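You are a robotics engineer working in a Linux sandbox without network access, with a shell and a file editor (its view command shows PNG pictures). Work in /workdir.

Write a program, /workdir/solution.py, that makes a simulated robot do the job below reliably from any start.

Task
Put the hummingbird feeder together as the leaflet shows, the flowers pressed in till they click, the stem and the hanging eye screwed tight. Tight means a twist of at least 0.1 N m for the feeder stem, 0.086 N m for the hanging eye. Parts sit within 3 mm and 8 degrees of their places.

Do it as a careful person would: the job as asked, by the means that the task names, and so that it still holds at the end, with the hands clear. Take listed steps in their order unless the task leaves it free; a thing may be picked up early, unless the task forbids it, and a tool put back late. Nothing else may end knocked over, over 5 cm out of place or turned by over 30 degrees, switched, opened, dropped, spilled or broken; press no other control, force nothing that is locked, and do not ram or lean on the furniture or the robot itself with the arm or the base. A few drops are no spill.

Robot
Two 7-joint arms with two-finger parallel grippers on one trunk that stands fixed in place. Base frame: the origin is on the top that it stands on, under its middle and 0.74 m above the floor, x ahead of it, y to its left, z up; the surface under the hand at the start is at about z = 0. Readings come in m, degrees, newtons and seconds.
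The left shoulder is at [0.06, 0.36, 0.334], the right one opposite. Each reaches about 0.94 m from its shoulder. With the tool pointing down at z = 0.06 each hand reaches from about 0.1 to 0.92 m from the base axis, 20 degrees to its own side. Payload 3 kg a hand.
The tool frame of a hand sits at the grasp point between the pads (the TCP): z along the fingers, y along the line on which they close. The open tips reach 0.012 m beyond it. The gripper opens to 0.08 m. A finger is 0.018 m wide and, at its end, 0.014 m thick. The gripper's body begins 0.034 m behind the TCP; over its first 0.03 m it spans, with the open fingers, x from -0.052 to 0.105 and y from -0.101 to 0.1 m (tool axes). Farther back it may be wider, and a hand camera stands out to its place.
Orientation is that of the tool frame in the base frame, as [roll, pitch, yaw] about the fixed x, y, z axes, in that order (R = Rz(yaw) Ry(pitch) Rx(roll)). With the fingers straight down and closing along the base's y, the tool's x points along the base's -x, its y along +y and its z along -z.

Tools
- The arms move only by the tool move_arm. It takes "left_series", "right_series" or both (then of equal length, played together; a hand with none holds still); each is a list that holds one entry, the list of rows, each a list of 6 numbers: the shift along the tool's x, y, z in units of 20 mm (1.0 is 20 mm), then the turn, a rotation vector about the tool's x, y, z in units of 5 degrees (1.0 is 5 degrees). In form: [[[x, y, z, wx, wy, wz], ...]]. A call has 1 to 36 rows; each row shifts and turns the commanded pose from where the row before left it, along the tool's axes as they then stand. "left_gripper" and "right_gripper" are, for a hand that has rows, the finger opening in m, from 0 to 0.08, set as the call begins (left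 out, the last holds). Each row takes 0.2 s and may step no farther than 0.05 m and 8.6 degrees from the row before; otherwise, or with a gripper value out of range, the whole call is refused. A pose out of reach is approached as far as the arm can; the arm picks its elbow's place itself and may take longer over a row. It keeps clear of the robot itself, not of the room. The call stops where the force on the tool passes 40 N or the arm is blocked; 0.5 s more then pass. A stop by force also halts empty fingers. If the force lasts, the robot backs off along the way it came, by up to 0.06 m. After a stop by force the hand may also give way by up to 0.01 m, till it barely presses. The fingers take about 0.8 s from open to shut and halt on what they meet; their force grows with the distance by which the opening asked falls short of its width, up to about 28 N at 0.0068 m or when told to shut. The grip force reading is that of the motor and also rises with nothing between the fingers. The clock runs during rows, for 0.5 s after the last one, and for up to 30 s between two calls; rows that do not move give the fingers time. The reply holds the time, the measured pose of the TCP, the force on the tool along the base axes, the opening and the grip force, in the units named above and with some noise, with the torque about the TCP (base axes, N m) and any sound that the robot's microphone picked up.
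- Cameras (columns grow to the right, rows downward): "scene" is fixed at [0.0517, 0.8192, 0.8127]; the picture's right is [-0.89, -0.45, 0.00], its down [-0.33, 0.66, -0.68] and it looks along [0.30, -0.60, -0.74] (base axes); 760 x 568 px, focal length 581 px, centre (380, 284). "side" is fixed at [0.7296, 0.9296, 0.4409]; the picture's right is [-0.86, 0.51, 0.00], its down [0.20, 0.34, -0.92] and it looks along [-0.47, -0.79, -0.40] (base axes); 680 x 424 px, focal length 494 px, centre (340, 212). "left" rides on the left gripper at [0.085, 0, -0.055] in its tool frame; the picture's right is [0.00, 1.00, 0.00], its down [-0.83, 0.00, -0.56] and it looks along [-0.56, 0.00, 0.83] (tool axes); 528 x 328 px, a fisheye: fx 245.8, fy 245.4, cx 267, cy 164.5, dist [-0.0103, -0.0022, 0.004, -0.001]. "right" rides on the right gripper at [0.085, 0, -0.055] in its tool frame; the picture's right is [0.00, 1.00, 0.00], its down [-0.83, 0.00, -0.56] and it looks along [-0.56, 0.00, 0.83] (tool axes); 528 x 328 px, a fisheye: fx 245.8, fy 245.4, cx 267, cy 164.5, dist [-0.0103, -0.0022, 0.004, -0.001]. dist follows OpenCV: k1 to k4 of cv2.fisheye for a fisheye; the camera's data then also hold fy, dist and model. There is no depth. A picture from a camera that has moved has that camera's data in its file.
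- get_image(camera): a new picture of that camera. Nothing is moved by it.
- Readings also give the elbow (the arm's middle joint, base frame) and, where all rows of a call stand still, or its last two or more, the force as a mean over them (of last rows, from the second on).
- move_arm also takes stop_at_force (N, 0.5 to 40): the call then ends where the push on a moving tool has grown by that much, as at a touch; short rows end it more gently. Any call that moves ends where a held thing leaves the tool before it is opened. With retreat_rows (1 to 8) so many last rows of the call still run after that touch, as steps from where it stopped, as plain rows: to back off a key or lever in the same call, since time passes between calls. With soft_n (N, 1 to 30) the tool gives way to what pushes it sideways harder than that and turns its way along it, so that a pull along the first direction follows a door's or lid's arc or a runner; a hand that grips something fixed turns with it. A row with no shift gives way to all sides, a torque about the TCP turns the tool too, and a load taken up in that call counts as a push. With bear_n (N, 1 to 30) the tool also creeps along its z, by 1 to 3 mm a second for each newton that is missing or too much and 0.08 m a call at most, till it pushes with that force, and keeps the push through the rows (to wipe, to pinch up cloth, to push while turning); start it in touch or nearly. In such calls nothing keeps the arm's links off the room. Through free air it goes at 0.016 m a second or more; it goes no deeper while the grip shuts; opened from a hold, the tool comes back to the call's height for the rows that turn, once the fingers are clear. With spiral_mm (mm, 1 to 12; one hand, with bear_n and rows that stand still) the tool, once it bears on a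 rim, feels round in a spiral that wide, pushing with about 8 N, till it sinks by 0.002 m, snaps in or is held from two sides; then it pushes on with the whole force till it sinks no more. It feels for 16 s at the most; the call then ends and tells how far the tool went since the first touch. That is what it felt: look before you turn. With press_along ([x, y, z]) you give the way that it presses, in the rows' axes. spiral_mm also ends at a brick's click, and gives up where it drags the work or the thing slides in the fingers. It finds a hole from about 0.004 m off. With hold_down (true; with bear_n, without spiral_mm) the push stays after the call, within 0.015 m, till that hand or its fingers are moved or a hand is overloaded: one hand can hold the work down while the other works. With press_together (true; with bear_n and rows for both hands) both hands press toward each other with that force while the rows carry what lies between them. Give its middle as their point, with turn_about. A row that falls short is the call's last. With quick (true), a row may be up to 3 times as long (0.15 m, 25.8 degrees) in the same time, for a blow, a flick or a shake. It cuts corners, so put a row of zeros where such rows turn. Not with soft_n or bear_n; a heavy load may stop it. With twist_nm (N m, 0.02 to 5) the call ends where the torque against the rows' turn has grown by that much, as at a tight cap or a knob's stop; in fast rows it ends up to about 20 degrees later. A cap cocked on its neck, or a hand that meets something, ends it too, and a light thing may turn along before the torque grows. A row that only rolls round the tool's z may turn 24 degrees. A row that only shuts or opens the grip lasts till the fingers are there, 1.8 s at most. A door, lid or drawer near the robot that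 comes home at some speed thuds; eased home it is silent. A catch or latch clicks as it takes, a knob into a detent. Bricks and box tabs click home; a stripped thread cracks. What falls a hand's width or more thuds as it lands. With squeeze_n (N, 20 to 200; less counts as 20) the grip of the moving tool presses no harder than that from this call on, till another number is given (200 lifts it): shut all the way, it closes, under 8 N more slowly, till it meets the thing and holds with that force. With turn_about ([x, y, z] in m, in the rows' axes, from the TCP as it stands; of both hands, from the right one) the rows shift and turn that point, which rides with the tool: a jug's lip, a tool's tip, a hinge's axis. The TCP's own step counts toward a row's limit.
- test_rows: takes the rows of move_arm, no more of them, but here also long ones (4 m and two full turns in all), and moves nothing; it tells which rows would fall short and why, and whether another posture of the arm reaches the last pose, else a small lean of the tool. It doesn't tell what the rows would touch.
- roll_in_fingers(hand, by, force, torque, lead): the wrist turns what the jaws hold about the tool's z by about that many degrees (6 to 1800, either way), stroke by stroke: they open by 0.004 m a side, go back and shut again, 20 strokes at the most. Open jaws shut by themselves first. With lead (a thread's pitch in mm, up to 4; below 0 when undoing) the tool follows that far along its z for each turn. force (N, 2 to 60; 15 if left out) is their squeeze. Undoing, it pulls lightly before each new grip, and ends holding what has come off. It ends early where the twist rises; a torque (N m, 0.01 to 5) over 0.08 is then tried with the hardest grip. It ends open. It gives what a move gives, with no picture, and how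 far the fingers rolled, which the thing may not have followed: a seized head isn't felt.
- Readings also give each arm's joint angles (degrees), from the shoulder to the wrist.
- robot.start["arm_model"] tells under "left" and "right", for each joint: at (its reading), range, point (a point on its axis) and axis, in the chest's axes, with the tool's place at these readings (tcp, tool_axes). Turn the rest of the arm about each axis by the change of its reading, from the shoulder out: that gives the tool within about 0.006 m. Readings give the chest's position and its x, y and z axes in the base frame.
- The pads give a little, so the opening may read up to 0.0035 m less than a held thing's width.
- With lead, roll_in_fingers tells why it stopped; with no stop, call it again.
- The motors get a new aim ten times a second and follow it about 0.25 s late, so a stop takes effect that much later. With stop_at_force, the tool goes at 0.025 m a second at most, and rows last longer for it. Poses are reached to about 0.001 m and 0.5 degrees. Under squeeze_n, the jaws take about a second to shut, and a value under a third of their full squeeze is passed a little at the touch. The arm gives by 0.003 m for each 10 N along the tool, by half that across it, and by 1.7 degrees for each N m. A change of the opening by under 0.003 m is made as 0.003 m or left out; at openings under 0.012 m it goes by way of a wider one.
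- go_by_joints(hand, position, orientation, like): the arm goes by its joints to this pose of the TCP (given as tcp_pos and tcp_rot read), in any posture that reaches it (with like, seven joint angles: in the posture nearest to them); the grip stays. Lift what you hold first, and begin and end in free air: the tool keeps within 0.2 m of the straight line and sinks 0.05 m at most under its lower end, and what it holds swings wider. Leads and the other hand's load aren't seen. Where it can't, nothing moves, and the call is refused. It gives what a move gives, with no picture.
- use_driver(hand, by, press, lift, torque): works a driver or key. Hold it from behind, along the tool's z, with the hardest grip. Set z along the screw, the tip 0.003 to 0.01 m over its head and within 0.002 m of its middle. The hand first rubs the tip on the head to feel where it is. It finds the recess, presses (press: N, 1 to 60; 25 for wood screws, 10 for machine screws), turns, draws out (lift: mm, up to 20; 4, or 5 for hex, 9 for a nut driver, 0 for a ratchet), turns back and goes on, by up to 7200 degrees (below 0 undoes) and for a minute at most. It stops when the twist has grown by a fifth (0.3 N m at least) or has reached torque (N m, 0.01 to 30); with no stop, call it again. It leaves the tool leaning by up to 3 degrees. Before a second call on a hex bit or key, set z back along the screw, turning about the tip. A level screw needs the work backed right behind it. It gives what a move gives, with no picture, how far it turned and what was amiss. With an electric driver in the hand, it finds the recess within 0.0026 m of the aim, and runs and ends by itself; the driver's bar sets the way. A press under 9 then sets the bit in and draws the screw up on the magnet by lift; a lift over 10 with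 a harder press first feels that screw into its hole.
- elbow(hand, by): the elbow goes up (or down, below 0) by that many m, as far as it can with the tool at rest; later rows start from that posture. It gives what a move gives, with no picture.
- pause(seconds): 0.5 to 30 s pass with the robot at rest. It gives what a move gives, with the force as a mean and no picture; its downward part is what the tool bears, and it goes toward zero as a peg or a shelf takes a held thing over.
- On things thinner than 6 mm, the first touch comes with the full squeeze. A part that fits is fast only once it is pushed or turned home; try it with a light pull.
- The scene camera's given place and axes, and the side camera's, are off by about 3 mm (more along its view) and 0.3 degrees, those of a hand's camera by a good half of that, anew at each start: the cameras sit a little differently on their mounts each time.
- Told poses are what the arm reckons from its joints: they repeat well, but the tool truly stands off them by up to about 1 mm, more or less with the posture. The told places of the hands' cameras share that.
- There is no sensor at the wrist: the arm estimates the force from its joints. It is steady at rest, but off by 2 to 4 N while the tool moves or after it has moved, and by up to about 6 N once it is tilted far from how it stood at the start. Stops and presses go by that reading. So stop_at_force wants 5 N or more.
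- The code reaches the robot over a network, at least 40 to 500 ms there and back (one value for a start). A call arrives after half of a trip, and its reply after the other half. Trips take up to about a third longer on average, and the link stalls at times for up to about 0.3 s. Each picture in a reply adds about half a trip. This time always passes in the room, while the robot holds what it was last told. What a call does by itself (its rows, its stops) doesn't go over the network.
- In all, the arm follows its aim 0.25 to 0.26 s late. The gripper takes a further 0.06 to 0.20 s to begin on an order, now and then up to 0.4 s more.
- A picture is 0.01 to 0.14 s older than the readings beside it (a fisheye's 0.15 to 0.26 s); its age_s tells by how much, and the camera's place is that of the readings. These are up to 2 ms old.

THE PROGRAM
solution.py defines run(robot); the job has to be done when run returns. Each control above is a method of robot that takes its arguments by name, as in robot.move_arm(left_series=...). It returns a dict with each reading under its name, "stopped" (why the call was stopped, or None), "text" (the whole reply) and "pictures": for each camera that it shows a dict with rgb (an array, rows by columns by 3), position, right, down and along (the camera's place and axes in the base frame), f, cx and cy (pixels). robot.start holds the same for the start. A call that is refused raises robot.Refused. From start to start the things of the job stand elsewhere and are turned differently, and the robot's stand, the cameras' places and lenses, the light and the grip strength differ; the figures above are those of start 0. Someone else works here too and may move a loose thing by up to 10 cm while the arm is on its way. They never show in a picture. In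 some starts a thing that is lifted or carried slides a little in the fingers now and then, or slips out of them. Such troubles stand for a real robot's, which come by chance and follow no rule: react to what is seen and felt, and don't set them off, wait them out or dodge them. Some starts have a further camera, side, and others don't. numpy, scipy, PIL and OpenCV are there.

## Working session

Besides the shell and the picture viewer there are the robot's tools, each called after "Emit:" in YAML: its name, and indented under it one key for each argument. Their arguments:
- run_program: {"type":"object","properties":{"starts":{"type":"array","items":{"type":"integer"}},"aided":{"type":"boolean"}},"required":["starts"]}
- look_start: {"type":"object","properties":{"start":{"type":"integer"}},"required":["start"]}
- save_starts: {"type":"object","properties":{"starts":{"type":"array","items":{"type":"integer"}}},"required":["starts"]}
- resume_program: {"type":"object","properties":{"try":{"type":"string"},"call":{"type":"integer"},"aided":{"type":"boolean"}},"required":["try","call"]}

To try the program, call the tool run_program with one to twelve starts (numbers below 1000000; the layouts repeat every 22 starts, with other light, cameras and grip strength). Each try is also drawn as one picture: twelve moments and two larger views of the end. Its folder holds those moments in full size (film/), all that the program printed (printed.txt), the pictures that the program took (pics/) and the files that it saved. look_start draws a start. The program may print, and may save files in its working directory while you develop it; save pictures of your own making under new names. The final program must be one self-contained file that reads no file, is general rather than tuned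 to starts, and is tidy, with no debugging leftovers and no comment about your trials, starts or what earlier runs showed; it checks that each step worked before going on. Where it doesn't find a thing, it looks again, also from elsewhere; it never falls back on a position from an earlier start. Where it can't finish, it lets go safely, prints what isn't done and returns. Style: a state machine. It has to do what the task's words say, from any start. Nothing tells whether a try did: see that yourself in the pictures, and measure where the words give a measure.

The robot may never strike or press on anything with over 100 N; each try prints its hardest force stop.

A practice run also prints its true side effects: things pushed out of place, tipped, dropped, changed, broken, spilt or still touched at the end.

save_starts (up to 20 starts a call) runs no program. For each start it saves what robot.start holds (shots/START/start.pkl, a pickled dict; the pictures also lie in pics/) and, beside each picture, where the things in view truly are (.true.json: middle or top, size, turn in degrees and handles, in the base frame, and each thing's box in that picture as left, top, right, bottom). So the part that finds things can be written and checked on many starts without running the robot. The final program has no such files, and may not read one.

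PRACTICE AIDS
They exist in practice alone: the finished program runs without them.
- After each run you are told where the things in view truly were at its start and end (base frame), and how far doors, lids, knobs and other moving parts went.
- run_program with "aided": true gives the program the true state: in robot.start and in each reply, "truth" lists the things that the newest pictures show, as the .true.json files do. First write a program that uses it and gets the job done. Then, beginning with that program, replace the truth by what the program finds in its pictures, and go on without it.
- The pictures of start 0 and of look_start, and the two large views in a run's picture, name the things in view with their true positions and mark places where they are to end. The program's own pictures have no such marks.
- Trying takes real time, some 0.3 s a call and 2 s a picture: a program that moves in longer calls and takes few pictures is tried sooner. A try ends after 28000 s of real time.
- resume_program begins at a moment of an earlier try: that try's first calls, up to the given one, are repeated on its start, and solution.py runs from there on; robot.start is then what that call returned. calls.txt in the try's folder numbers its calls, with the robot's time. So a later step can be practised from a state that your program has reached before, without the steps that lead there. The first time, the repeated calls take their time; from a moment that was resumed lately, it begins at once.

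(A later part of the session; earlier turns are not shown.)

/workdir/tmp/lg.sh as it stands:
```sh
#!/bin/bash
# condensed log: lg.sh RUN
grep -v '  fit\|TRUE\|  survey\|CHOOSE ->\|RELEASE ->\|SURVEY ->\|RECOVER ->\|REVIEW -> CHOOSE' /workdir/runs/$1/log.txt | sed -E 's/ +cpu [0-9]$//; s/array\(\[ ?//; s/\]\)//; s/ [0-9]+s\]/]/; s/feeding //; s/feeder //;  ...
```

Emit:
run_program:
  starts: [330,337,340,342,349,350,334,338,339,341,345,351]

```text
start 330: the program ran to its end; ended at 1518 s after 970 calls; force stops 0; side effects: none; picture: runs/040_start330/film.png
truly, at the start (base frame, m): feeder basin middle [0.214, 0.117, 0.032], turned -170.0 degrees; feeder cover middle [0.22, 0.371, 0.011], turned -176.0 degrees; perch middle [0.338, -0.113, 0.026], turned -90.0 degrees; perch middle [0.484, -0.134, 0.009], turned -71.0 degrees; perch middle [0.408, -0.378, 0.009], turned -153.0 degrees; perch middle [0.342, -0.37, 0.014], turned 53.0 degrees; rain guard middle [0.411, 0.348, 0.024], turned -76.0 degrees; bead middle [0.464, 0.543, 0.009], turned 73.0 degrees; ant moat middle [0.287, 0.542, 0.015], turned -139.0 degrees; feeding flower middle [0.447, 0.06, 0.012], turned 130.0 degrees; feeding flower middle [0.176, -0.184, 0.012], turned 155.0 degrees; feeding flower middle [0.169, -0.317, 0.012], turned -168.0 degrees; feeding flower middle [0.424, -0.007, 0.012], turned -10.0 degrees; feeder stem middle [0.408, -0.168, 0.081], turned -90.0 degrees; hanging eye middle [0.567, 0.463, 0.012], turned 135.0 degrees; leaflet middle [0.631, 0.031, 0.133], turned -91.0 degrees
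truly, at the end (base frame, m): feeder basin middle [0.214, 0.117, 0.032], turned -170.0 degrees; feeder cover middle [0.214, 0.118, 0.045], turned -170.0 degrees; perch middle [0.233, 0.015, 0.028], turned -80.0 degrees; perch middle [0.195, 0.219, 0.028], turned 100.0 degrees; perch middle [0.112, 0.098, 0.028], turned -170.0 degrees; perch middle [0.315, 0.136, 0.028], turned 10.0 degrees; rain guard middle [0.411, 0.348, 0.024], turned -76.0 degrees; bead middle [0.464, 0.543, 0.009], turned 73.0 degrees; ant moat middle [0.287, 0.542, 0.015], turned -139.0 degrees; feeding flower middle [0.266, 0.127, 0.044], turned 140.0 degrees; feeding flower middle [0.162, 0.109, 0.044], turned -60.0 degrees; feeding flower middle [0.169, -0.317, 0.012], turned -168.0 degrees; feeding flower middle [0.223, 0.066, 0.044], turned 50.0 degrees; feeder stem middle [0.56, -0.37, 0.075], turned -10.0 degrees; hanging eye middle [0.567, 0.463, 0.012], turned 135.0 degrees
Not done: 1 x feeding flower
Not done: 1 x feeder stem
Not done: 1 x rain guard
Not done: 1 x bead
Not done: 1 x ant moat
Not done: 1 x hanging eye
The last setback: no feeding flower is to be seen
seated 8 t 1518 cpu 213 ['455 fetch: the fingers missed the feeding flower', '611 choose: no feeding flower is to be seen', '701 choose: no feeding flower is to be seen', '782 choose: no feeding flower is to be seen', '870 choose: no feeding flower is to be seen'] 5

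start 337: the program ran to its end; ended at 1712 s after 943 calls; force stops 0; side effects: none; picture: runs/040_start337/film.png
truly, at the start (base frame, m): feeder basin middle [0.325, 0.15, 0.032], turned -90.0 degrees; feeder cover middle [0.293, 0.368, 0.011], turned 82.0 degrees; perch middle [0.153, 0.049, 0.009], turned 74.0 degrees; perch middle [0.489, 0.123, 0.009], turned -132.0 degrees; perch middle [0.205, -0.298, 0.009], turned 11.0 degrees; perch middle [0.153, -0.094, 0.009], turned 162.0 degrees; rain guard middle [0.479, 0.4, 0.024], turned -97.0 degrees; bead middle [0.547, 0.528, 0.009], turned 137.0 degrees; ant moat middle [0.232, 0.591, 0.015], turned 17.0 degrees; feeding flower middle [0.174, 0.117, 0.012], turned -95.0 degrees; feeding flower middle [0.302, -0.143, 0.03], turned -87.0 degrees; feeding flower middle [0.436, -0.014, 0.012], turned -8.0 degrees; feeding flower middle [0.192, -0.201, 0.012], turned 3.0 degrees; feeder stem middle [0.445, -0.136, 0.081], turned -87.0 degrees; hanging eye middle [0.364, 0.53, 0.012], turned 175.0 degrees; leaflet middle [0.674, 0.11, 0.133], turned -90.0 degrees
truly, at the end (base frame, m): feeder basin middle [0.332, 0.163, 0.032], turned -90.0 degrees; feeder cover middle [0.332, 0.163, 0.045], turned 90.0 degrees; perch middle [0.435, 0.163, 0.028], turned 0.0 degrees; perch middle [0.331, 0.06, 0.028], turned -90.0 degrees; perch middle [0.332, 0.267, 0.028], turned 90.0 degrees; perch middle [0.228, 0.164, 0.028], turned 180.0 degrees; rain guard middle [0.331, 0.163, 0.126], turned 165.0 degrees; bead middle [0.331, 0.164, 0.159], turned 91.0 degrees; ant moat middle [0.331, 0.163, 0.183], turned -97.0 degrees; feeding flower middle [0.331, 0.11, 0.044], turned 159.0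 degrees; feeding flower middle [0.332, 0.216, 0.044], turned 19.0 degrees; feeding flower middle [0.385, 0.163, 0.044], turned -47.0 degrees; feeding flower middle [0.279, 0.163, 0.044], turned 110.0 degrees; feeder stem middle [0.332, 0.163, 0.131], turned 72.0 degrees; hanging eye middle [0.332, 0.163, 0.218], turned -159.0 degrees
seated 14 t 1712 cpu 103 [] 0

start 340: the program ran to its end; ended at 1648 s after 1169 calls; force stops 2, the hardest at 86 N; side effects: none; picture: runs/040_start340/film.png
truly, at the start (base frame, m): feeder basin middle [0.256, -0.116, 0.032], turned 174.0 degrees; feeder cover middle [0.164, 0.112, 0.011], turned 93.0 degrees; perch middle [0.251, -0.555, 0.009], turned -168.0 degrees; perch middle [0.529, -0.189, 0.009], turned -46.0 degrees; perch middle [0.204, -0.637, 0.009], turned -169.0 degrees; perch middle [0.194, -0.465, 0.009], turned -138.0 degrees; rain guard middle [0.542, 0.147, 0.024], turned 90.0 degrees; bead middle [0.408, 0.236, 0.009], turned -109.0 degrees; ant moat middle [0.247, 0.384, 0.015], turned -131.0 degrees; feeding flower middle [0.52, -0.109, 0.012], turned 62.0 degrees; feeding flower middle [0.431, -0.101, 0.012], turned 51.0 degrees; feeding flower middle [0.194, -0.368, 0.012], turned 60.0 degrees; feeding flower middle [0.265, -0.266, 0.012], turned 76.0 degrees; feeder stem middle [0.446, -0.37, 0.081], turned -96.0 degrees; hanging eye middle [0.47, 0.002, 0.012], turned -123.0 degrees; leaflet middle [0.67, -0.246, 0.133], turned -90.0 degrees
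truly, at the end (base frame, m): feeder basin middle [0.259, -0.121, 0.032], turned 174.0 degrees; feeder cover middle [0.259, -0.121, 0.045], turned 83.0 degrees; perch middle [0.156, -0.109, 0.028], turned 174.0 degrees; perch middle [0.362, -0.133, 0.028], turned -6.0 degrees; perch middle [0.27, -0.018, 0.028], turned 84.0 degrees; perch middle [0.248, -0.224, 0.028], turned -96.0 degrees; rain guard middle [0.259, -0.12, 0.126], turned -13.0 degrees; bead middle [0.259, -0.121, 0.159], turned -90.0 degrees; ant moat middle [0.259, -0.121, 0.183], turned -94.0 degrees; feeding flower middle [0.207, -0.115, 0.044], turned -17.0 degrees; feeding flower middle [0.312, -0.127, 0.044], turned 43.0 degrees; feeding flower middle [0.253, -0.174, 0.044], turned 92.0 degrees; feeding flower middle [0.265, -0.069, 0.044], turned 15.0 degrees; feeder stem middle [0.259, -0.121, 0.131], turned -28.0 degrees; hanging eye middle [0.259, -0.121, 0.218], turned 162.0 degrees; drying block middle [0.369, -0.399, 0.013], turned -96.0 degrees
seated 14 t 1648 cpu 139 ['214 put_down: the right arm has no way for its next move', '214 put_down: the right arm has no way for its next move', '224 align: the perch and its place cannot be made out', '337 insert: the perch does not go into its place'] 4

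start 342: the program ran to its end; ended at 1785 s after 1249 calls; force stops 0; side effects: none; picture: runs/040_start342/film.png
truly, at the start (base frame, m): feeder basin middle [0.353, -0.25, 0.032], turned -2.0 degrees; feeder cover middle [0.213, -0.01, 0.011], turned 29.0 degrees; perch middle [0.466, -0.508, 0.014], turned 101.0 degrees; perch middle [0.295, -0.709, 0.009], turned -135.0 degrees; perch middle [0.119, -0.461, 0.009], turned 75.0 degrees; perch middle [0.185, -0.377, 0.009], turned -54.0 degrees; rain guard middle [0.448, 0.003, 0.024], turned -87.0 degrees; bead middle [0.471, 0.235, 0.009], turned 145.0 degrees; ant moat middle [0.31, 0.169, 0.015], turned -127.0 degrees; feeding flower middle [0.361, -0.112, 0.012], turned -118.0 degrees; feeding flower middle [0.502, -0.465, 0.012], turned 73.0 degrees; feeding flower middle [0.223, -0.545, 0.014], turned -122.0 degrees; feeding flower middle [0.172, -0.636, 0.012], turned -114.0 degrees; feeder stem middle [0.408, -0.468, 0.081], turned -90.0 degrees; hanging eye middle [0.422, 0.177, 0.012], turned -166.0 degrees; leaflet middle [0.657, -0.205, 0.133], turned -89.0 degrees
truly, at the end (base frame, m): feeder basin middle [0.361, -0.263, 0.032], turned -2.0 degrees; feeder cover middle [0.361, -0.262, 0.045], turned 87.0 degrees; perch middle [0.257, -0.259, 0.028], turned 178.0 degrees; perch middle [0.464, -0.266, 0.028], turned -2.0 degrees; perch middle [0.357, -0.366, 0.028], turned -92.0 degrees; perch middle [0.364, -0.159, 0.028], turned 88.0 degrees; rain guard middle [0.361, -0.263, 0.126], turned -163.0 degrees; bead middle [0.361, -0.263, 0.159], turned 27.0 degrees; ant moat middle [0.361, -0.263, 0.183], turned 129.0 degrees; feeding flower middle [0.414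, -0.265, 0.044], turned -154.0 degrees; feeding flower middle [0.364, -0.209, 0.044], turned 79.0 degrees; feeding flower middle [0.358, -0.315, 0.044], turned -122.0 degrees; feeding flower middle [0.308, -0.259, 0.044], turned -35.0 degrees; feeder stem middle [0.361, -0.263, 0.131], turned 146.0 degrees; hanging eye middle [0.361, -0.263, 0.218], turned -10.0 degrees; drying block middle [0.335, -0.505, 0.013], turned -90.0 degrees
seated 14 t 1785 cpu 174 ['200 put_down: the perch has left the fingers', '341 inspect: the perch cannot be made out', '1003 fetch: the hanging eye has left the fingers', '1222 review: the arms find no place to look from'] 4

start 349: the program ran to its end; ended at 1725 s after 1109 calls; force stops 0; side effects: none; picture: runs/040_start349/film.png
truly, at the start (base frame, m): feeder basin middle [0.347, 0.038, 0.032], turned -89.0 degrees; feeder cover middle [0.289, 0.337, 0.011], turned -75.0 degrees; perch middle [0.096, -0.198, 0.009], turned 179.0 degrees; perch middle [0.419, -0.442, 0.009], turned -64.0 degrees; perch middle [0.115, -0.078, 0.009], turned -56.0 degrees; perch middle [0.186, -0.437, 0.009], turned -159.0 degrees; rain guard middle [0.51, 0.316, 0.024], turned -100.0 degrees; bead middle [0.386, 0.208, 0.009], turned -16.0 degrees; ant moat middle [0.312, 0.484, 0.015], turned -74.0 degrees; feeding flower middle [0.473, -0.238, 0.012], turned -118.0 degrees; feeding flower middle [0.54, -0.064, 0.012], turned -48.0 degrees; feeding flower middle [0.456, -0.135, 0.012], turned -77.0 degrees; feeding flower middle [0.196, -0.261, 0.012], turned 25.0 degrees; feeder stem middle [0.405, -0.205, 0.081], turned -90.0 degrees; hanging eye middle [0.388, 0.483, 0.012], turned -72.0 degrees; leaflet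 middle [0.679, -0.044, 0.133], turned -89.0 degrees
truly, at the end (base frame, m): feeder basin middle [0.356, 0.035, 0.032], turned 178.0 degrees; feeder cover middle [0.356, 0.035, 0.045], turned -91.0 degrees; perch middle [0.354, -0.068, 0.028], turned -92.0 degrees; perch middle [0.358, 0.139, 0.028], turned 88.0 degrees; perch middle [0.459, 0.033, 0.028], turned -2.0 degrees; perch middle [0.252, 0.038, 0.028], turned 178.0 degrees; rain guard middle [0.356, 0.036, 0.126], turned 69.0 degrees; bead middle [0.356, 0.036, 0.159], turned -83.0 degrees; ant moat middle [0.356, 0.036, 0.183], turned 174.0 degrees; feeding flower middle [0.354, -0.018, 0.044], turned -102.0 degrees; feeding flower middle [0.409, 0.034, 0.044], turned -113.0 degrees; feeding flower middle [0.303, 0.036, 0.044], turned -73.0 degrees; feeder stem middle [0.356, 0.035, 0.131], turned -156.0 degrees; hanging eye middle [0.356, 0.035, 0.218], turned 95.0 degrees
seated 14 t 1724 cpu 159 ['420 inspect: the feeding flower cannot be made out'] 1

start 350: the program ran to its end; ended at 1456 s after 1048 calls; force stops 0; side effects: none; picture: runs/040_start350/film.png
truly, at the start (base frame, m): feeder basin middle [0.17, 0.174, 0.032], turned 84.0 degrees; feeder cover middle [0.335, 0.43, 0.011], turned -3.0 degrees; perch middle [0.18, -0.158, 0.009], turned -134.0 degrees; perch middle [0.362, -0.083, 0.026], turned -90.0 degrees; perch middle [0.512, 0.001, 0.009], turned -62.0 degrees; perch middle [0.135, -0.222, 0.009], turned 55.0 degrees; rain guard middle [0.446, 0.196, 0.024], turned 14.0 degrees; bead middle [0.499, 0.498, 0.009], turned -133.0 degrees; ant moat middle [0.452, 0.602, 0.015], turned -139.0 degrees; feeding flower middle [0.294, -0.303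, 0.012], turned 54.0 degrees; feeding flower middle [0.427, 0.048, 0.012], turned -53.0 degrees; feeding flower middle [0.176, -0.004, 0.012], turned 37.0 degrees; feeding flower middle [0.474, -0.131, 0.012], turned 156.0 degrees; feeder stem middle [0.432, -0.07, 0.081], turned -90.0 degrees; hanging eye middle [0.469, 0.722, 0.012], turned -33.0 degrees; leaflet middle [0.661, 0.137, 0.133], turned -94.0 degrees
truly, at the end (base frame, m): feeder basin middle [0.238, 0.181, 0.032], turned 84.0 degrees; feeder cover middle [0.238, 0.182, 0.045], turned -7.0 degrees; perch middle [0.228, 0.078, 0.028], turned -96.0 degrees; perch middle [0.341, 0.172, 0.028], turned -6.0 degrees; perch middle [0.135, 0.191, 0.028], turned 174.0 degrees; perch middle [0.248, 0.284, 0.028], turned 84.0 degrees; rain guard middle [0.237, 0.182, 0.126], turned 27.0 degrees; bead middle [0.238, 0.182, 0.159], turned 140.0 degrees; ant moat middle [0.238, 0.182, 0.183], turned 122.0 degrees; feeding flower middle [0.185, 0.188, 0.044], turned 164.0 degrees; feeding flower middle [0.232, 0.129, 0.044], turned -109.0 degrees; feeding flower middle [0.291, 0.175, 0.044], turned -117.0 degrees; feeding flower middle [0.244, 0.234, 0.044], turned 54.0 degrees; feeder stem middle [0.238, 0.181, 0.131], turned 71.0 degrees; hanging eye middle [0.238, 0.181, 0.218], turned -148.0 degrees; short herb box middle [0.407, -0.887, 0.086], turned -90.0 degrees
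seated 14 t 1456 cpu 130 [] 0

start 334: the program ran to its end; ended at 1421 s after 944 calls; force stops 0; side effects: none; picture: runs/040_start334/film.png
truly, at the start (base frame, m): feeder basin middle [0.34, 0.201, 0.032], turned -91.0 degrees; feeder cover middle [0.114, 0.521, 0.011], turned -167.0 degrees; perch middle [0.515, -0.002, 0.009], turned 67.0 degrees; perch middle [0.376, -0.284, 0.009], turned 108.0 degrees; perch middle [0.542, -0.219, 0.009], turned -48.0 degrees; perch middle [0.192, -0.082, 0.009], turned 88.0 degrees; rain guard middle [0.404, 0.436, 0.024], turned -15.0 degrees; bead middle [0.177, 0.648, 0.009], turned -60.0 degrees; ant moat middle [0.351, 0.674, 0.015], turned 59.0 degrees; feeding flower middle [0.195, -0.19, 0.012], turned -155.0 degrees; feeding flower middle [0.296, 0.054, 0.012], turned -153.0 degrees; feeding flower middle [0.413, 0.057, 0.012], turned -141.0 degrees; feeding flower middle [0.483, -0.111, 0.012], turned -125.0 degrees; feeder stem middle [0.408, -0.068, 0.081], turned -90.0 degrees; hanging eye middle [0.484, 0.57, 0.012], turned -27.0 degrees; leaflet middle [0.675, 0.182, 0.133], turned -92.0 degrees
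truly, at the end (base frame, m): feeder basin middle [0.35, 0.21, 0.032], turned -91.0 degrees; feeder cover middle [0.35, 0.211, 0.045], turned 89.0 degrees; perch middle [0.349, 0.107, 0.028], turned -91.0 degrees; perch middle [0.351, 0.314, 0.028], turned 89.0 degrees; perch middle [0.246, 0.212, 0.028], turned 179.0 degrees; perch middle [0.453, 0.209, 0.028], turned -1.0 degrees; rain guard middle [0.35, 0.21, 0.126], turned -42.0 degrees; bead middle [0.35, 0.21, 0.159], turned 168.0 degrees; ant moat middle [0.35, 0.21, 0.183], turned -25.0 degrees; feeding flower middle [0.351, 0.264, 0.044], turned -120.0 degrees; feeding flower middle [0.349, 0.158, 0.044], turned -158.0 degrees; feeding flower middle [0.403, 0.21, 0.044], turned 166.0 degrees; feeding flower middle [0.297, 0.211, 0.044], turned 109.0 degrees; feeder stem middle [0.35, 0.21, 0.131], turned 40.0 degrees; hanging eye middle [0.35, 0.21, 0.218], turned -158.0 degrees; short herb box middle [0.407, -0.887, 0.086], turned -90.0 degrees
seated 14 t 1421 cpu 97 [] 0

start 338: the program ran to its end; ended at 1712 s after 1015 calls; force stops 0; side effects: none; picture: runs/040_start338/film.png
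truly, at the start (base frame, m): feeder basin middle [0.289, -0.047, 0.032], turned -94.0 degrees; feeder cover middle [0.119, 0.193, 0.011], turned 142.0 degrees; perch middle [0.09, -0.148, 0.009], turned 160.0 degrees; perch middle [0.477, -0.02, 0.009], turned 20.0 degrees; perch middle [0.023, -0.139, 0.009], turned 58.0 degrees; perch middle [0.503, -0.378, 0.009], turned -43.0 degrees; rain guard middle [0.371, 0.175, 0.024], turned -51.0 degrees; bead middle [0.337, 0.41, 0.009], turned 106.0 degrees; ant moat middle [0.245, 0.425, 0.015], turned -8.0 degrees; feeding flower middle [0.121, -0.065, 0.012], turned -126.0 degrees; feeding flower middle [0.397, -0.238, 0.014], turned -100.0 degrees; feeding flower middle [0.312, -0.191, 0.012], turned -179.0 degrees; feeding flower middle [0.311, -0.516, 0.012], turned 162.0 degrees; feeder stem middle [0.358, -0.318, 0.081], turned -90.0 degrees; hanging eye middle [0.418, 0.321, 0.012], turned -92.0 degrees; drying block middle [0.285, -0.355, 0.013], turned -90.0 degrees
truly, at the end (base frame, m): feeder basin middle [0.303, -0.047, 0.032], turned -94.0 degrees; feeder cover middle [0.302, -0.046, 0.045], turned 176.0 degrees; perch middle [0.199, -0.04, 0.028], turned 176.0 degrees; perch middle [0.406, -0.054, 0.028], turned -4.0 degrees; perch middle [0.309, 0.056, 0.028], turned 86.0 degrees; perch middle [0.296, -0.15, 0.028], turned -94.0 degrees; rain guard middle [0.302, -0.047, 0.126], turned -94.0 degrees; bead middle [0.302, -0.047, 0.159], turned 55.0 degrees; ant moat middle [0.302, -0.047, 0.183], turned 44.0 degrees; feeding flower middle [0.298, -0.099, 0.044], turned 17.0 degrees; feeding flower middle [0.306, 0.006, 0.044], turned 17.0 degrees; feeding flower middle [0.355, -0.05, 0.044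], turned -176.0 degrees; feeding flower middle [0.249, -0.043, 0.044], turned -74.0 degrees; feeder stem middle [0.303, -0.047, 0.131], turned -74.0 degrees; hanging eye middle [0.303, -0.047, 0.218], turned 176.0 degrees; drying block middle [0.285, -0.355, 0.013], turned -90.0 degrees
seated 14 t 1712 cpu 123 ['109 fetch: the left arm has no way for its next move'] 1

start 339: the program ran to its end; ended at 1364 s after 973 calls; force stops 0; side effects: none; picture: runs/040_start339/film.png
truly, at the start (base frame, m): feeder basin middle [0.327, 0.212, 0.032], turned -87.0 degrees; feeder cover middle [0.24, 0.486, 0.011], turned 105.0 degrees; perch middle [0.482, 0.029, 0.009], turned -41.0 degrees; perch middle [0.121, 0.161, 0.009], turned 128.0 degrees; perch middle [0.244, 0.068, 0.009], turned 1.0 degrees; perch middle [0.531, -0.16, 0.009], turned -127.0 degrees; rain guard middle [0.462, 0.437, 0.024], turned -90.0 degrees; bead middle [0.234, 0.631, 0.009], turned -13.0 degrees; ant moat middle [0.407, 0.572, 0.015], turned -153.0 degrees; feeding flower middle [0.179, -0.243, 0.012], turned -114.0 degrees; feeding flower middle [0.517, 0.105, 0.012], turned -86.0 degrees; feeding flower middle [0.22, -0.145, 0.012], turned -77.0 degrees; feeding flower middle [0.28, -0.266, 0.012], turned 19.0 degrees; feeder stem middle [0.408, -0.068, 0.081], turned -90.0 degrees; hanging eye middle [0.477, 0.263, 0.012], turned 133.0 degrees; drying block middle [0.335, -0.105, 0.013], turned -90.0 degrees
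truly, at the end (base frame, m): feeder basin middle [0.332, 0.216, 0.032], turned -87.0 degrees; feeder cover middle [0.332, 0.216, 0.045], turned 4.0 degrees; perch middle [0.229, 0.21, 0.028], turned -177.0 degrees; perch middle [0.338, 0.113, 0.028], turned -87.0 degrees; perch middle [0.436, 0.223, 0.028], turned 3.0 degrees; perch middle [0.326, 0.32, 0.028], turned 93.0 degrees; rain guard middle [0.332, 0.216, 0.126], turned 174.0 degrees; bead middle [0.332, 0.216, 0.159], turned -104.0 degrees; ant moat middle [0.332, 0.216, 0.183], turned 117.0 degrees; feeding flower middle [0.385, 0.219, 0.044], turned -66.0 degrees; feeding flower middle [0.336, 0.163, 0.044], turned -19.0 degrees; feeding flower middle [0.329, 0.269, 0.044], turned -97.0 degrees; feeding flower middle [0.28, 0.212, 0.044], turned -129.0 degrees; feeder stem middle [0.332, 0.216, 0.131], turned 47.0 degrees; hanging eye middle [0.332, 0.216, 0.218], turned -154.0 degrees; short herb box middle [0.407, -0.887, 0.086], turned -90.0 degrees
seated 14 t 1364 cpu 105 [] 0

start 341: the program ran to its end; ended at 1559 s after 1128 calls; force stops 0; side effects: none; picture: runs/040_start341/film.png
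truly, at the start (base frame, m): feeder basin middle [0.258, -0.216, 0.032], turned 2.0 degrees; feeder cover middle [0.182, 0.037, 0.011], turned -46.0 degrees; perch middle [0.462, -0.216, 0.009], turned 56.0 degrees; perch middle [0.239, -0.503, 0.026], turned -42.0 degrees; perch middle [0.559, -0.49, 0.009], turned 47.0 degrees; perch middle [0.474, -0.422, 0.009], turned -125.0 degrees; rain guard middle [0.428, 0.072, 0.024], turned -83.0 degrees; bead middle [0.418, -0.089, 0.009], turned 71.0 degrees; ant moat middle [0.395, 0.318, 0.015], turned 160.0 degrees; feeding flower middle [0.344, -0.672, 0.012], turned 102.0 degrees; feeding flower middle [0.482, -0.326, 0.012], turned -137.0 degrees; feeding flower middle [0.173, -0.543, 0.012], turned 168.0 degrees; feeding flower middle [0.21, -0.592, 0.012], turned -83.0 degrees; feeder stem middle [0.408, -0.468, 0.081], turned -90.0 degrees; hanging eye middle [0.435, 0.24, 0.012], turned 50.0 degrees; drying block middle [0.335, -0.505, 0.013], turned -90.0 degrees
truly, at the end (base frame, m): feeder basin middle [0.302, -0.179, 0.032], turned 2.0 degrees; feeder cover middle [0.302, -0.179, 0.045], turned -89.0 degrees; perch middle [0.298, -0.075, 0.028], turned 92.0 degrees; perch middle [0.198, -0.182, 0.028], turned -178.0 degrees; perch middle [0.305, -0.282, 0.028], turned -88.0 degrees; perch middle [0.405, -0.176, 0.028], turned 2.0 degrees; rain guard middle [0.302, -0.179, 0.126], turned -117.0 degrees; bead middle [0.302, -0.179, 0.159], turned 92.0 degrees; ant moat middle [0.302, -0.179, 0.183], turned 141.0 degrees; feeding flower middle [0.302, -0.232, 0.044], turned -159.0 degrees; feeding flower middle [0.355, -0.178, 0.044], turned -90.0 degrees; feeding flower middle [0.301, -0.126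, 0.044], turned -98.0 degrees; feeding flower middle [0.249, -0.18, 0.044], turned -129.0 degrees; feeder stem middle [0.302, -0.179, 0.131], turned -26.0 degrees; hanging eye middle [0.302, -0.179, 0.218], turned -17.0 degrees; drying block middle [0.335, -0.505, 0.013], turned -90.0 degrees
seated 14 t 1559 cpu 159 ['426 inspect: the feeding flower cannot be made out', '910 fetch: the hanging eye has left the fingers'] 2

start 345: the program ran to its end; ended at 1368 s after 1061 calls; force stops 0; side effects: none; picture: runs/040_start345/film.png
truly, at the start (base frame, m): feeder basin middle [0.325, 0.204, 0.032], turned -92.0 degrees; feeder cover middle [0.258, 0.442, 0.011], turned -102.0 degrees; perch middle [0.131, 0.133, 0.009], turned -62.0 degrees; perch middle [0.512, -0.036, 0.009], turned 52.0 degrees; perch middle [0.48, 0.11, 0.009], turned -76.0 degrees; perch middle [0.289, -0.314, 0.009], turned -85.0 degrees; rain guard middle [0.666, 0.556, 0.024], turned -27.0 degrees; bead middle [0.399, 0.529, 0.009], turned -49.0 degrees; ant moat middle [0.327, 0.635, 0.015], turned 78.0 degrees; feeding flower middle [0.216, 0.0, 0.012], turned 111.0 degrees; feeding flower middle [0.334, 0.055, 0.012], turned -137.0 degrees; feeding flower middle [0.183, -0.137, 0.012], turned -3.0 degrees; feeding flower middle [0.206, -0.252, 0.012], turned 156.0 degrees; feeder stem middle [0.408, -0.068, 0.081], turned -90.0 degrees; hanging eye middle [0.527, 0.295, 0.012], turned 79.0 degrees; leaflet middle [0.666, 0.174, 0.133], turned -90.0 degrees
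truly, at the end (base frame, m): feeder basin middle [0.336, 0.2, 0.032], turned -92.0 degrees; feeder cover middle [0.337, 0.201, 0.045], turned 178.0 degrees; perch middle [0.333, 0.097, 0.028], turned -92.0 degrees; perch middle [0.233, 0.204, 0.028], turned 178.0 degrees; perch middle [0.44, 0.197, 0.028], turned -2.0 degrees; perch middle [0.34, 0.304, 0.028], turned 88.0 degrees; rain guard middle [0.337, 0.2, 0.126], turned -144.0 degrees; bead middle [0.336, 0.2, 0.159], turned -97.0 degrees; ant moat middle [0.337, 0.201, 0.183], turned -17.0 degrees; feeding flower middle [0.39, 0.199, 0.044], turned 149.0 degrees; feeding flower middle [0.335, 0.148, 0.044], turned -162.0 degrees; feeding flower middle [0.284, 0.203, 0.044], turned 7.0 degrees; feeding flower middle [0.339, 0.254, 0.044], turned 136.0 degrees; feeder stem middle [0.336, 0.2, 0.131], turned 60.0 degrees; hanging eye middle [0.336, 0.2, 0.218], turned -162.0 degrees; short herb box middle [0.407, -0.887, 0.086], turned -90.0 degrees
seated 14 t 1368 cpu 112 ['220 align: the feeder cover and its place cannot be made out', '380 align: the left arm has no way for its next move', '383 align: the left arm has no way for its next move', '387 align: the left arm has no way for its next move', '390 survey: the arms find no place to look from'] 5

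start 351: the program ran to its end; ended at 1355 s after 966 calls; force stops 0; side effects: none; picture: runs/040_start351/film.png
truly, at the start (base frame, m): feeder basin middle [0.369, 0.215, 0.032], turned 159.0 degrees; feeder cover middle [0.22, 0.468, 0.011], turned -104.0 degrees; perch middle [0.464, -0.314, 0.009], turned 35.0 degrees; perch middle [0.185, -0.057, 0.009], turned 172.0 degrees; perch middle [0.117, -0.184, 0.009], turned 98.0 degrees; perch middle [0.146, 0.084, 0.009], turned -11.0 degrees; rain guard middle [0.594, 0.571, 0.024], turned -7.0 degrees; bead middle [0.353, 0.445, 0.009], turned -156.0 degrees; ant moat middle [0.119, 0.642, 0.015], turned -126.0 degrees; feeding flower middle [0.175, 0.195, 0.012], turned 94.0 degrees; feeding flower middle [0.504, -0.009, 0.012], turned 172.0 degrees; feeding flower middle [0.413, 0.068, 0.012], turned 179.0 degrees; feeding flower middle [0.299, -0.304, 0.012], turned -55.0 degrees; feeder stem middle [0.443, -0.068, 0.081], turned -90.0 degrees; hanging eye middle [0.327, 0.618, 0.012], turned -110.0 degrees; leaflet middle [0.676, 0.204, 0.133], turned -91.0 degrees
truly, at the end (base frame, m): feeder basin middle [0.372, 0.238, 0.032], turned 159.0 degrees; feeder cover middle [0.372, 0.238, 0.045], turned -112.0 degrees; perch middle [0.409, 0.335, 0.028], turned 69.0 degrees; perch middle [0.335, 0.141, 0.028], turned -111.0 degrees; perch middle [0.275, 0.275, 0.028], turned 159.0 degrees; perch middle [0.469, 0.201, 0.028], turned -21.0 degrees; rain guard middle [0.372, 0.238, 0.126], turned -125.0 degrees; bead middle [0.372, 0.239, 0.159], turned 166.0 degrees; ant moat middle [0.372, 0.238, 0.183], turned 149.0 degrees; feeding flower middle [0.352, 0.189, 0.044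], turned 18.0 degrees; feeding flower middle [0.392, 0.288, 0.044], turned 156.0 degrees; feeding flower middle [0.421, 0.219, 0.044], turned 168.0 degrees; feeding flower middle [0.323, 0.258, 0.044], turned 28.0 degrees; feeder stem middle [0.372, 0.238, 0.131], turned 75.0 degrees; hanging eye middle [0.372, 0.238, 0.218], turned -154.0 degrees; short herb box middle [0.407, -0.887, 0.086], turned -90.0 degrees
seated 14 t 1355 cpu 117 [] 0
```

```bash
cd /workdir
export OMP_NUM_THREADS=1 OPENBLAS_NUM_THREADS=1; python tmp/chk.py 040; python tmp/chk.py 036 | cut -c1-100; grep "passed its limit at" runs/040_start340/moves.txt | cut -c1-200; tmp/lg.sh 040_start340 100 | sed -n 2,5p | cut -c1-900; echo; tmp/lg.sh 040_start330 100 | tail -2 | cut -c1-1200
```

```text
040_start330 {'snap': 3} extra screws 0 tests 0 insert calls [3]
040_start334 {'snap': 4} extra screws 0 tests 0 insert calls [4, 9, 5]
040_start337 {'snap': 4} extra screws 0 tests 0 insert calls [4, 3, 9, 3]
040_start338 {'snap': 4} extra screws 0 tests 0 insert calls [40, 3]
040_start339 {'snap': 4} extra screws 0 tests 0 insert calls []
040_start340 {'snap': 4} extra screws 0 tests 0 insert calls [83]
040_start341 {'snap': 4} extra screws 0 tests 0 insert calls [16]
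040_start342 {'snap': 4} extra screws 0 tests 0 insert calls [12]
040_start345 {'snap': 4} extra screws 0 tests 0 insert calls [6, 33, 3, 3]
040_start349 {'snap': 4} extra screws 1 tests 0 insert calls [6]
040_start350 {'snap': 4} extra screws 0 tests 0 insert calls []
040_start351 {'snap': 4} extra screws 0 tests 0 insert calls [40, 4]
036_start309 {'snap': 4} extra screws 0 tests 0 insert calls [9]
036_start310 {'snap': 4} extra screws 1 tests 0 insert calls []
036_start311 {'snap': 4} extra screws 1 tests 0 insert calls [58, 6, 5, 3]
036_start313 {'snap': 4} extra screws 0 tests 0 insert calls [8]
036_start314 {'snap': 4} extra screws 0 tests 0 insert calls []
036_start315 {} extra screws 0 tests 0 insert calls []
036_start318 {} extra screws 0 tests 0 insert calls []
036_start321 {'snap': 4} extra screws 0 tests 0 insert calls [34]
036_start322 {'snap': 4} extra screws 0 tests 0 insert calls [16]
036_start324 {'snap': 4} extra screws 0 tests 0 insert calls [4, 3, 33]
036_start325 {'snap': 4} extra screws 0 tests 0 insert calls [17, 3]
036_start326 {'snap': 4} extra screws 0 tests 0 insert calls [3]
213 move_arm right {'squeeze_n': 200, 'right_gripper': 0.0} [ 193.1 -474.1   29.6] F [ 2.6 -3.5  5.6] M [ 0.34 -0.17  0.02] gap 16.0 36.8 stopped in row 1 (right hand): the force on the tool passed it
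478 move_arm left {'left_gripper': 0.0213} [263.5 -65.2  63.3] F [-2.3 -1.5  0.6] M [ 0.17 -0.15  0.06] gap 15.2 0.2 stopped in row 1 (left hand): the force on the tool passed its limit a {'stops so f
[95] I(perch, 0.2 , -0.46, 0.01, tilt 36) [95] FETCH -> MAKE_ROOM left [95] MAKE_ROOM -> CHOOSE [101] I(perch, 0.25, -0.56, 0.01, tilt 35) [111] FETCH -> PUT_DOWN right [119] PUT_DOWN -> INSPECT [125] I(perch, 0.35, 0.09, 0.01, tilt 35) [136] Fleft [149] A [150] In [156] ok
[166] I(perch, 0.2 , -0.64, 0.01, tilt 35) [176] Fright [190] A [191] In [197] ok
[207] I(perch, 0.19, -0.46, 0.01, tilt 36) [214] FETCH -> PUT_DOWN right [214] REFUSED go_by_joints was refused: it found no way there; nothing moved right [ -50. 8.7 -13.8  [214] REFUSED go_by_joints was refused: it found no way there; nothing moved right [ -50. 8.7 -13.8  [214] REFUSED go_by_joints was refused: it found no way there; nothing moved right [ -50. 8.7 -13.8  [214] REFUSED go_by_joints was refused: it found no way there; nothing moved right [ -50. 8.7 -13.8  [214] PUT_DOWN SETBACK the right arm has no way for its next move  [214] REFUSED go_by_joints was refused: it found no way there; nothing moved right [ -50. 8.7 -13.8  [214] REFUSED go_by_joints was refused: it found no way there; nothing moved right [ -50. 8.7 -13.8  [214] REFUSED go_by_joints was refused: it found no way there; nothing moved right [ -50. 8.7 -13.8  [214] REFUSED go_by_joints was refused: it found no w
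[405] I(cover, 0.16, 0.11, 0.01, tilt 0) [414] Fright [426] A [427] In [433] ok

[449] I(flower, 0.18, -0.18, 0.01, tilt 180) [455] FETCH SETBACK the fingers missed the flower  [491] I(flower, 0.17, -0.32, 0.01, tilt 0) [491] FETCH -> MAKE_ROOM left [491] MAKE_ROOM -> CHOOSE [500] INSPECT -> CHOOSE (hanging eye, 0.56, 0.46, 0.01, tilt 90) [508] I(flower, 0.18, -0.18, 0.01, tilt 124) [517] FETCH -> HAND_OVER left cpu 11 [534] HAND_OVER -> ALIGN [547] A [550] In [556] ok
[567] I(flower, 0.17, -0.32, 0.01, tilt 0) [567] FETCH -> MAKE_ROOM right [567] MAKE_ROOM -> INSPECT [574] I(stem, 0.44, 0.17, 0.04, tilt 0) [586] FETCH -> RAKE right [594] RAKE -> PUT_DOWN [600] PUT_DOWN -> INSPECT [607] INSPECT -> CHOOSE (stem, 0.56, -0.31, 0.04, tilt 0) [611] INSPECT -> CHOOSE (flower, 0.17, -0.19, 0.01, tilt 0) [611] CHOOSE SETBACK no flower is to be seen  [646] INSPECT -> CHOOSE (hanging eye, 0.56, 0.46, 0.01, tilt 90) [655] I(flower, 0.17, -0.32, 0.01, tilt 0) [655] FETCH -> MAKE_ROOM right [655] MAKE_ROOM -> INSPECT [664] I(stem, 0.56, -0.31, 0.04, tilt 0) [676] FETCH -> RAKE right [684] RAKE -> PUT_DOWN [690] PUT_DOWN -> INSPECT [697] INSPECT -> CHOOSE (stem, 0.56, -0.37, 0.04, tilt 0) [701] INSPECT -> CHOOSE (flower, 0.17, -0.19, 0.01, tilt 0) [701] CHOOSE SETBACK no flower is to be seen  [727] INSPECT -> CHOOSE (hanging eye, 0.56, 0.46, 0.01, tilt 90) [736] I(flower, 0.17, -0.32, 0.01, tilt 0) [736] FETCH -> MAKE_ROOM right [736] MAKE_ROOM -> INSPECT [745] I(stem, 0.56, -0.37, 0.04, tilt 0) [757] FETCH -> RAKE right [765] RAKE -> PUT_DOWN [771] PUT_DOWN -> INSPECT [778] INSPECT -> CHOOSE (stem, 0.56, -0.43, 0.04, tilt 0) [782] INSPECT -> CHOOSE (flower, 0
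```

```bash
cd /workdir; ls; wc -l src/*
```

```text
__pycache__
pics
runs
shots
solution.py
src
start0
tmp
   130 src/a_head.py
   105 src/b_kin.py
   212 src/c_shapes.py
   268 src/d_vision.py
   155 src/e_room.py
   157 src/f_plan.py
   154 src/g_parts.py
   294 src/h_find.py
   258 src/i_world.py
   112 src/k_arms.py
   144 src/m_rig.py
   381 src/n_choose.py
   682 src/p_job.py
  3052 total
```

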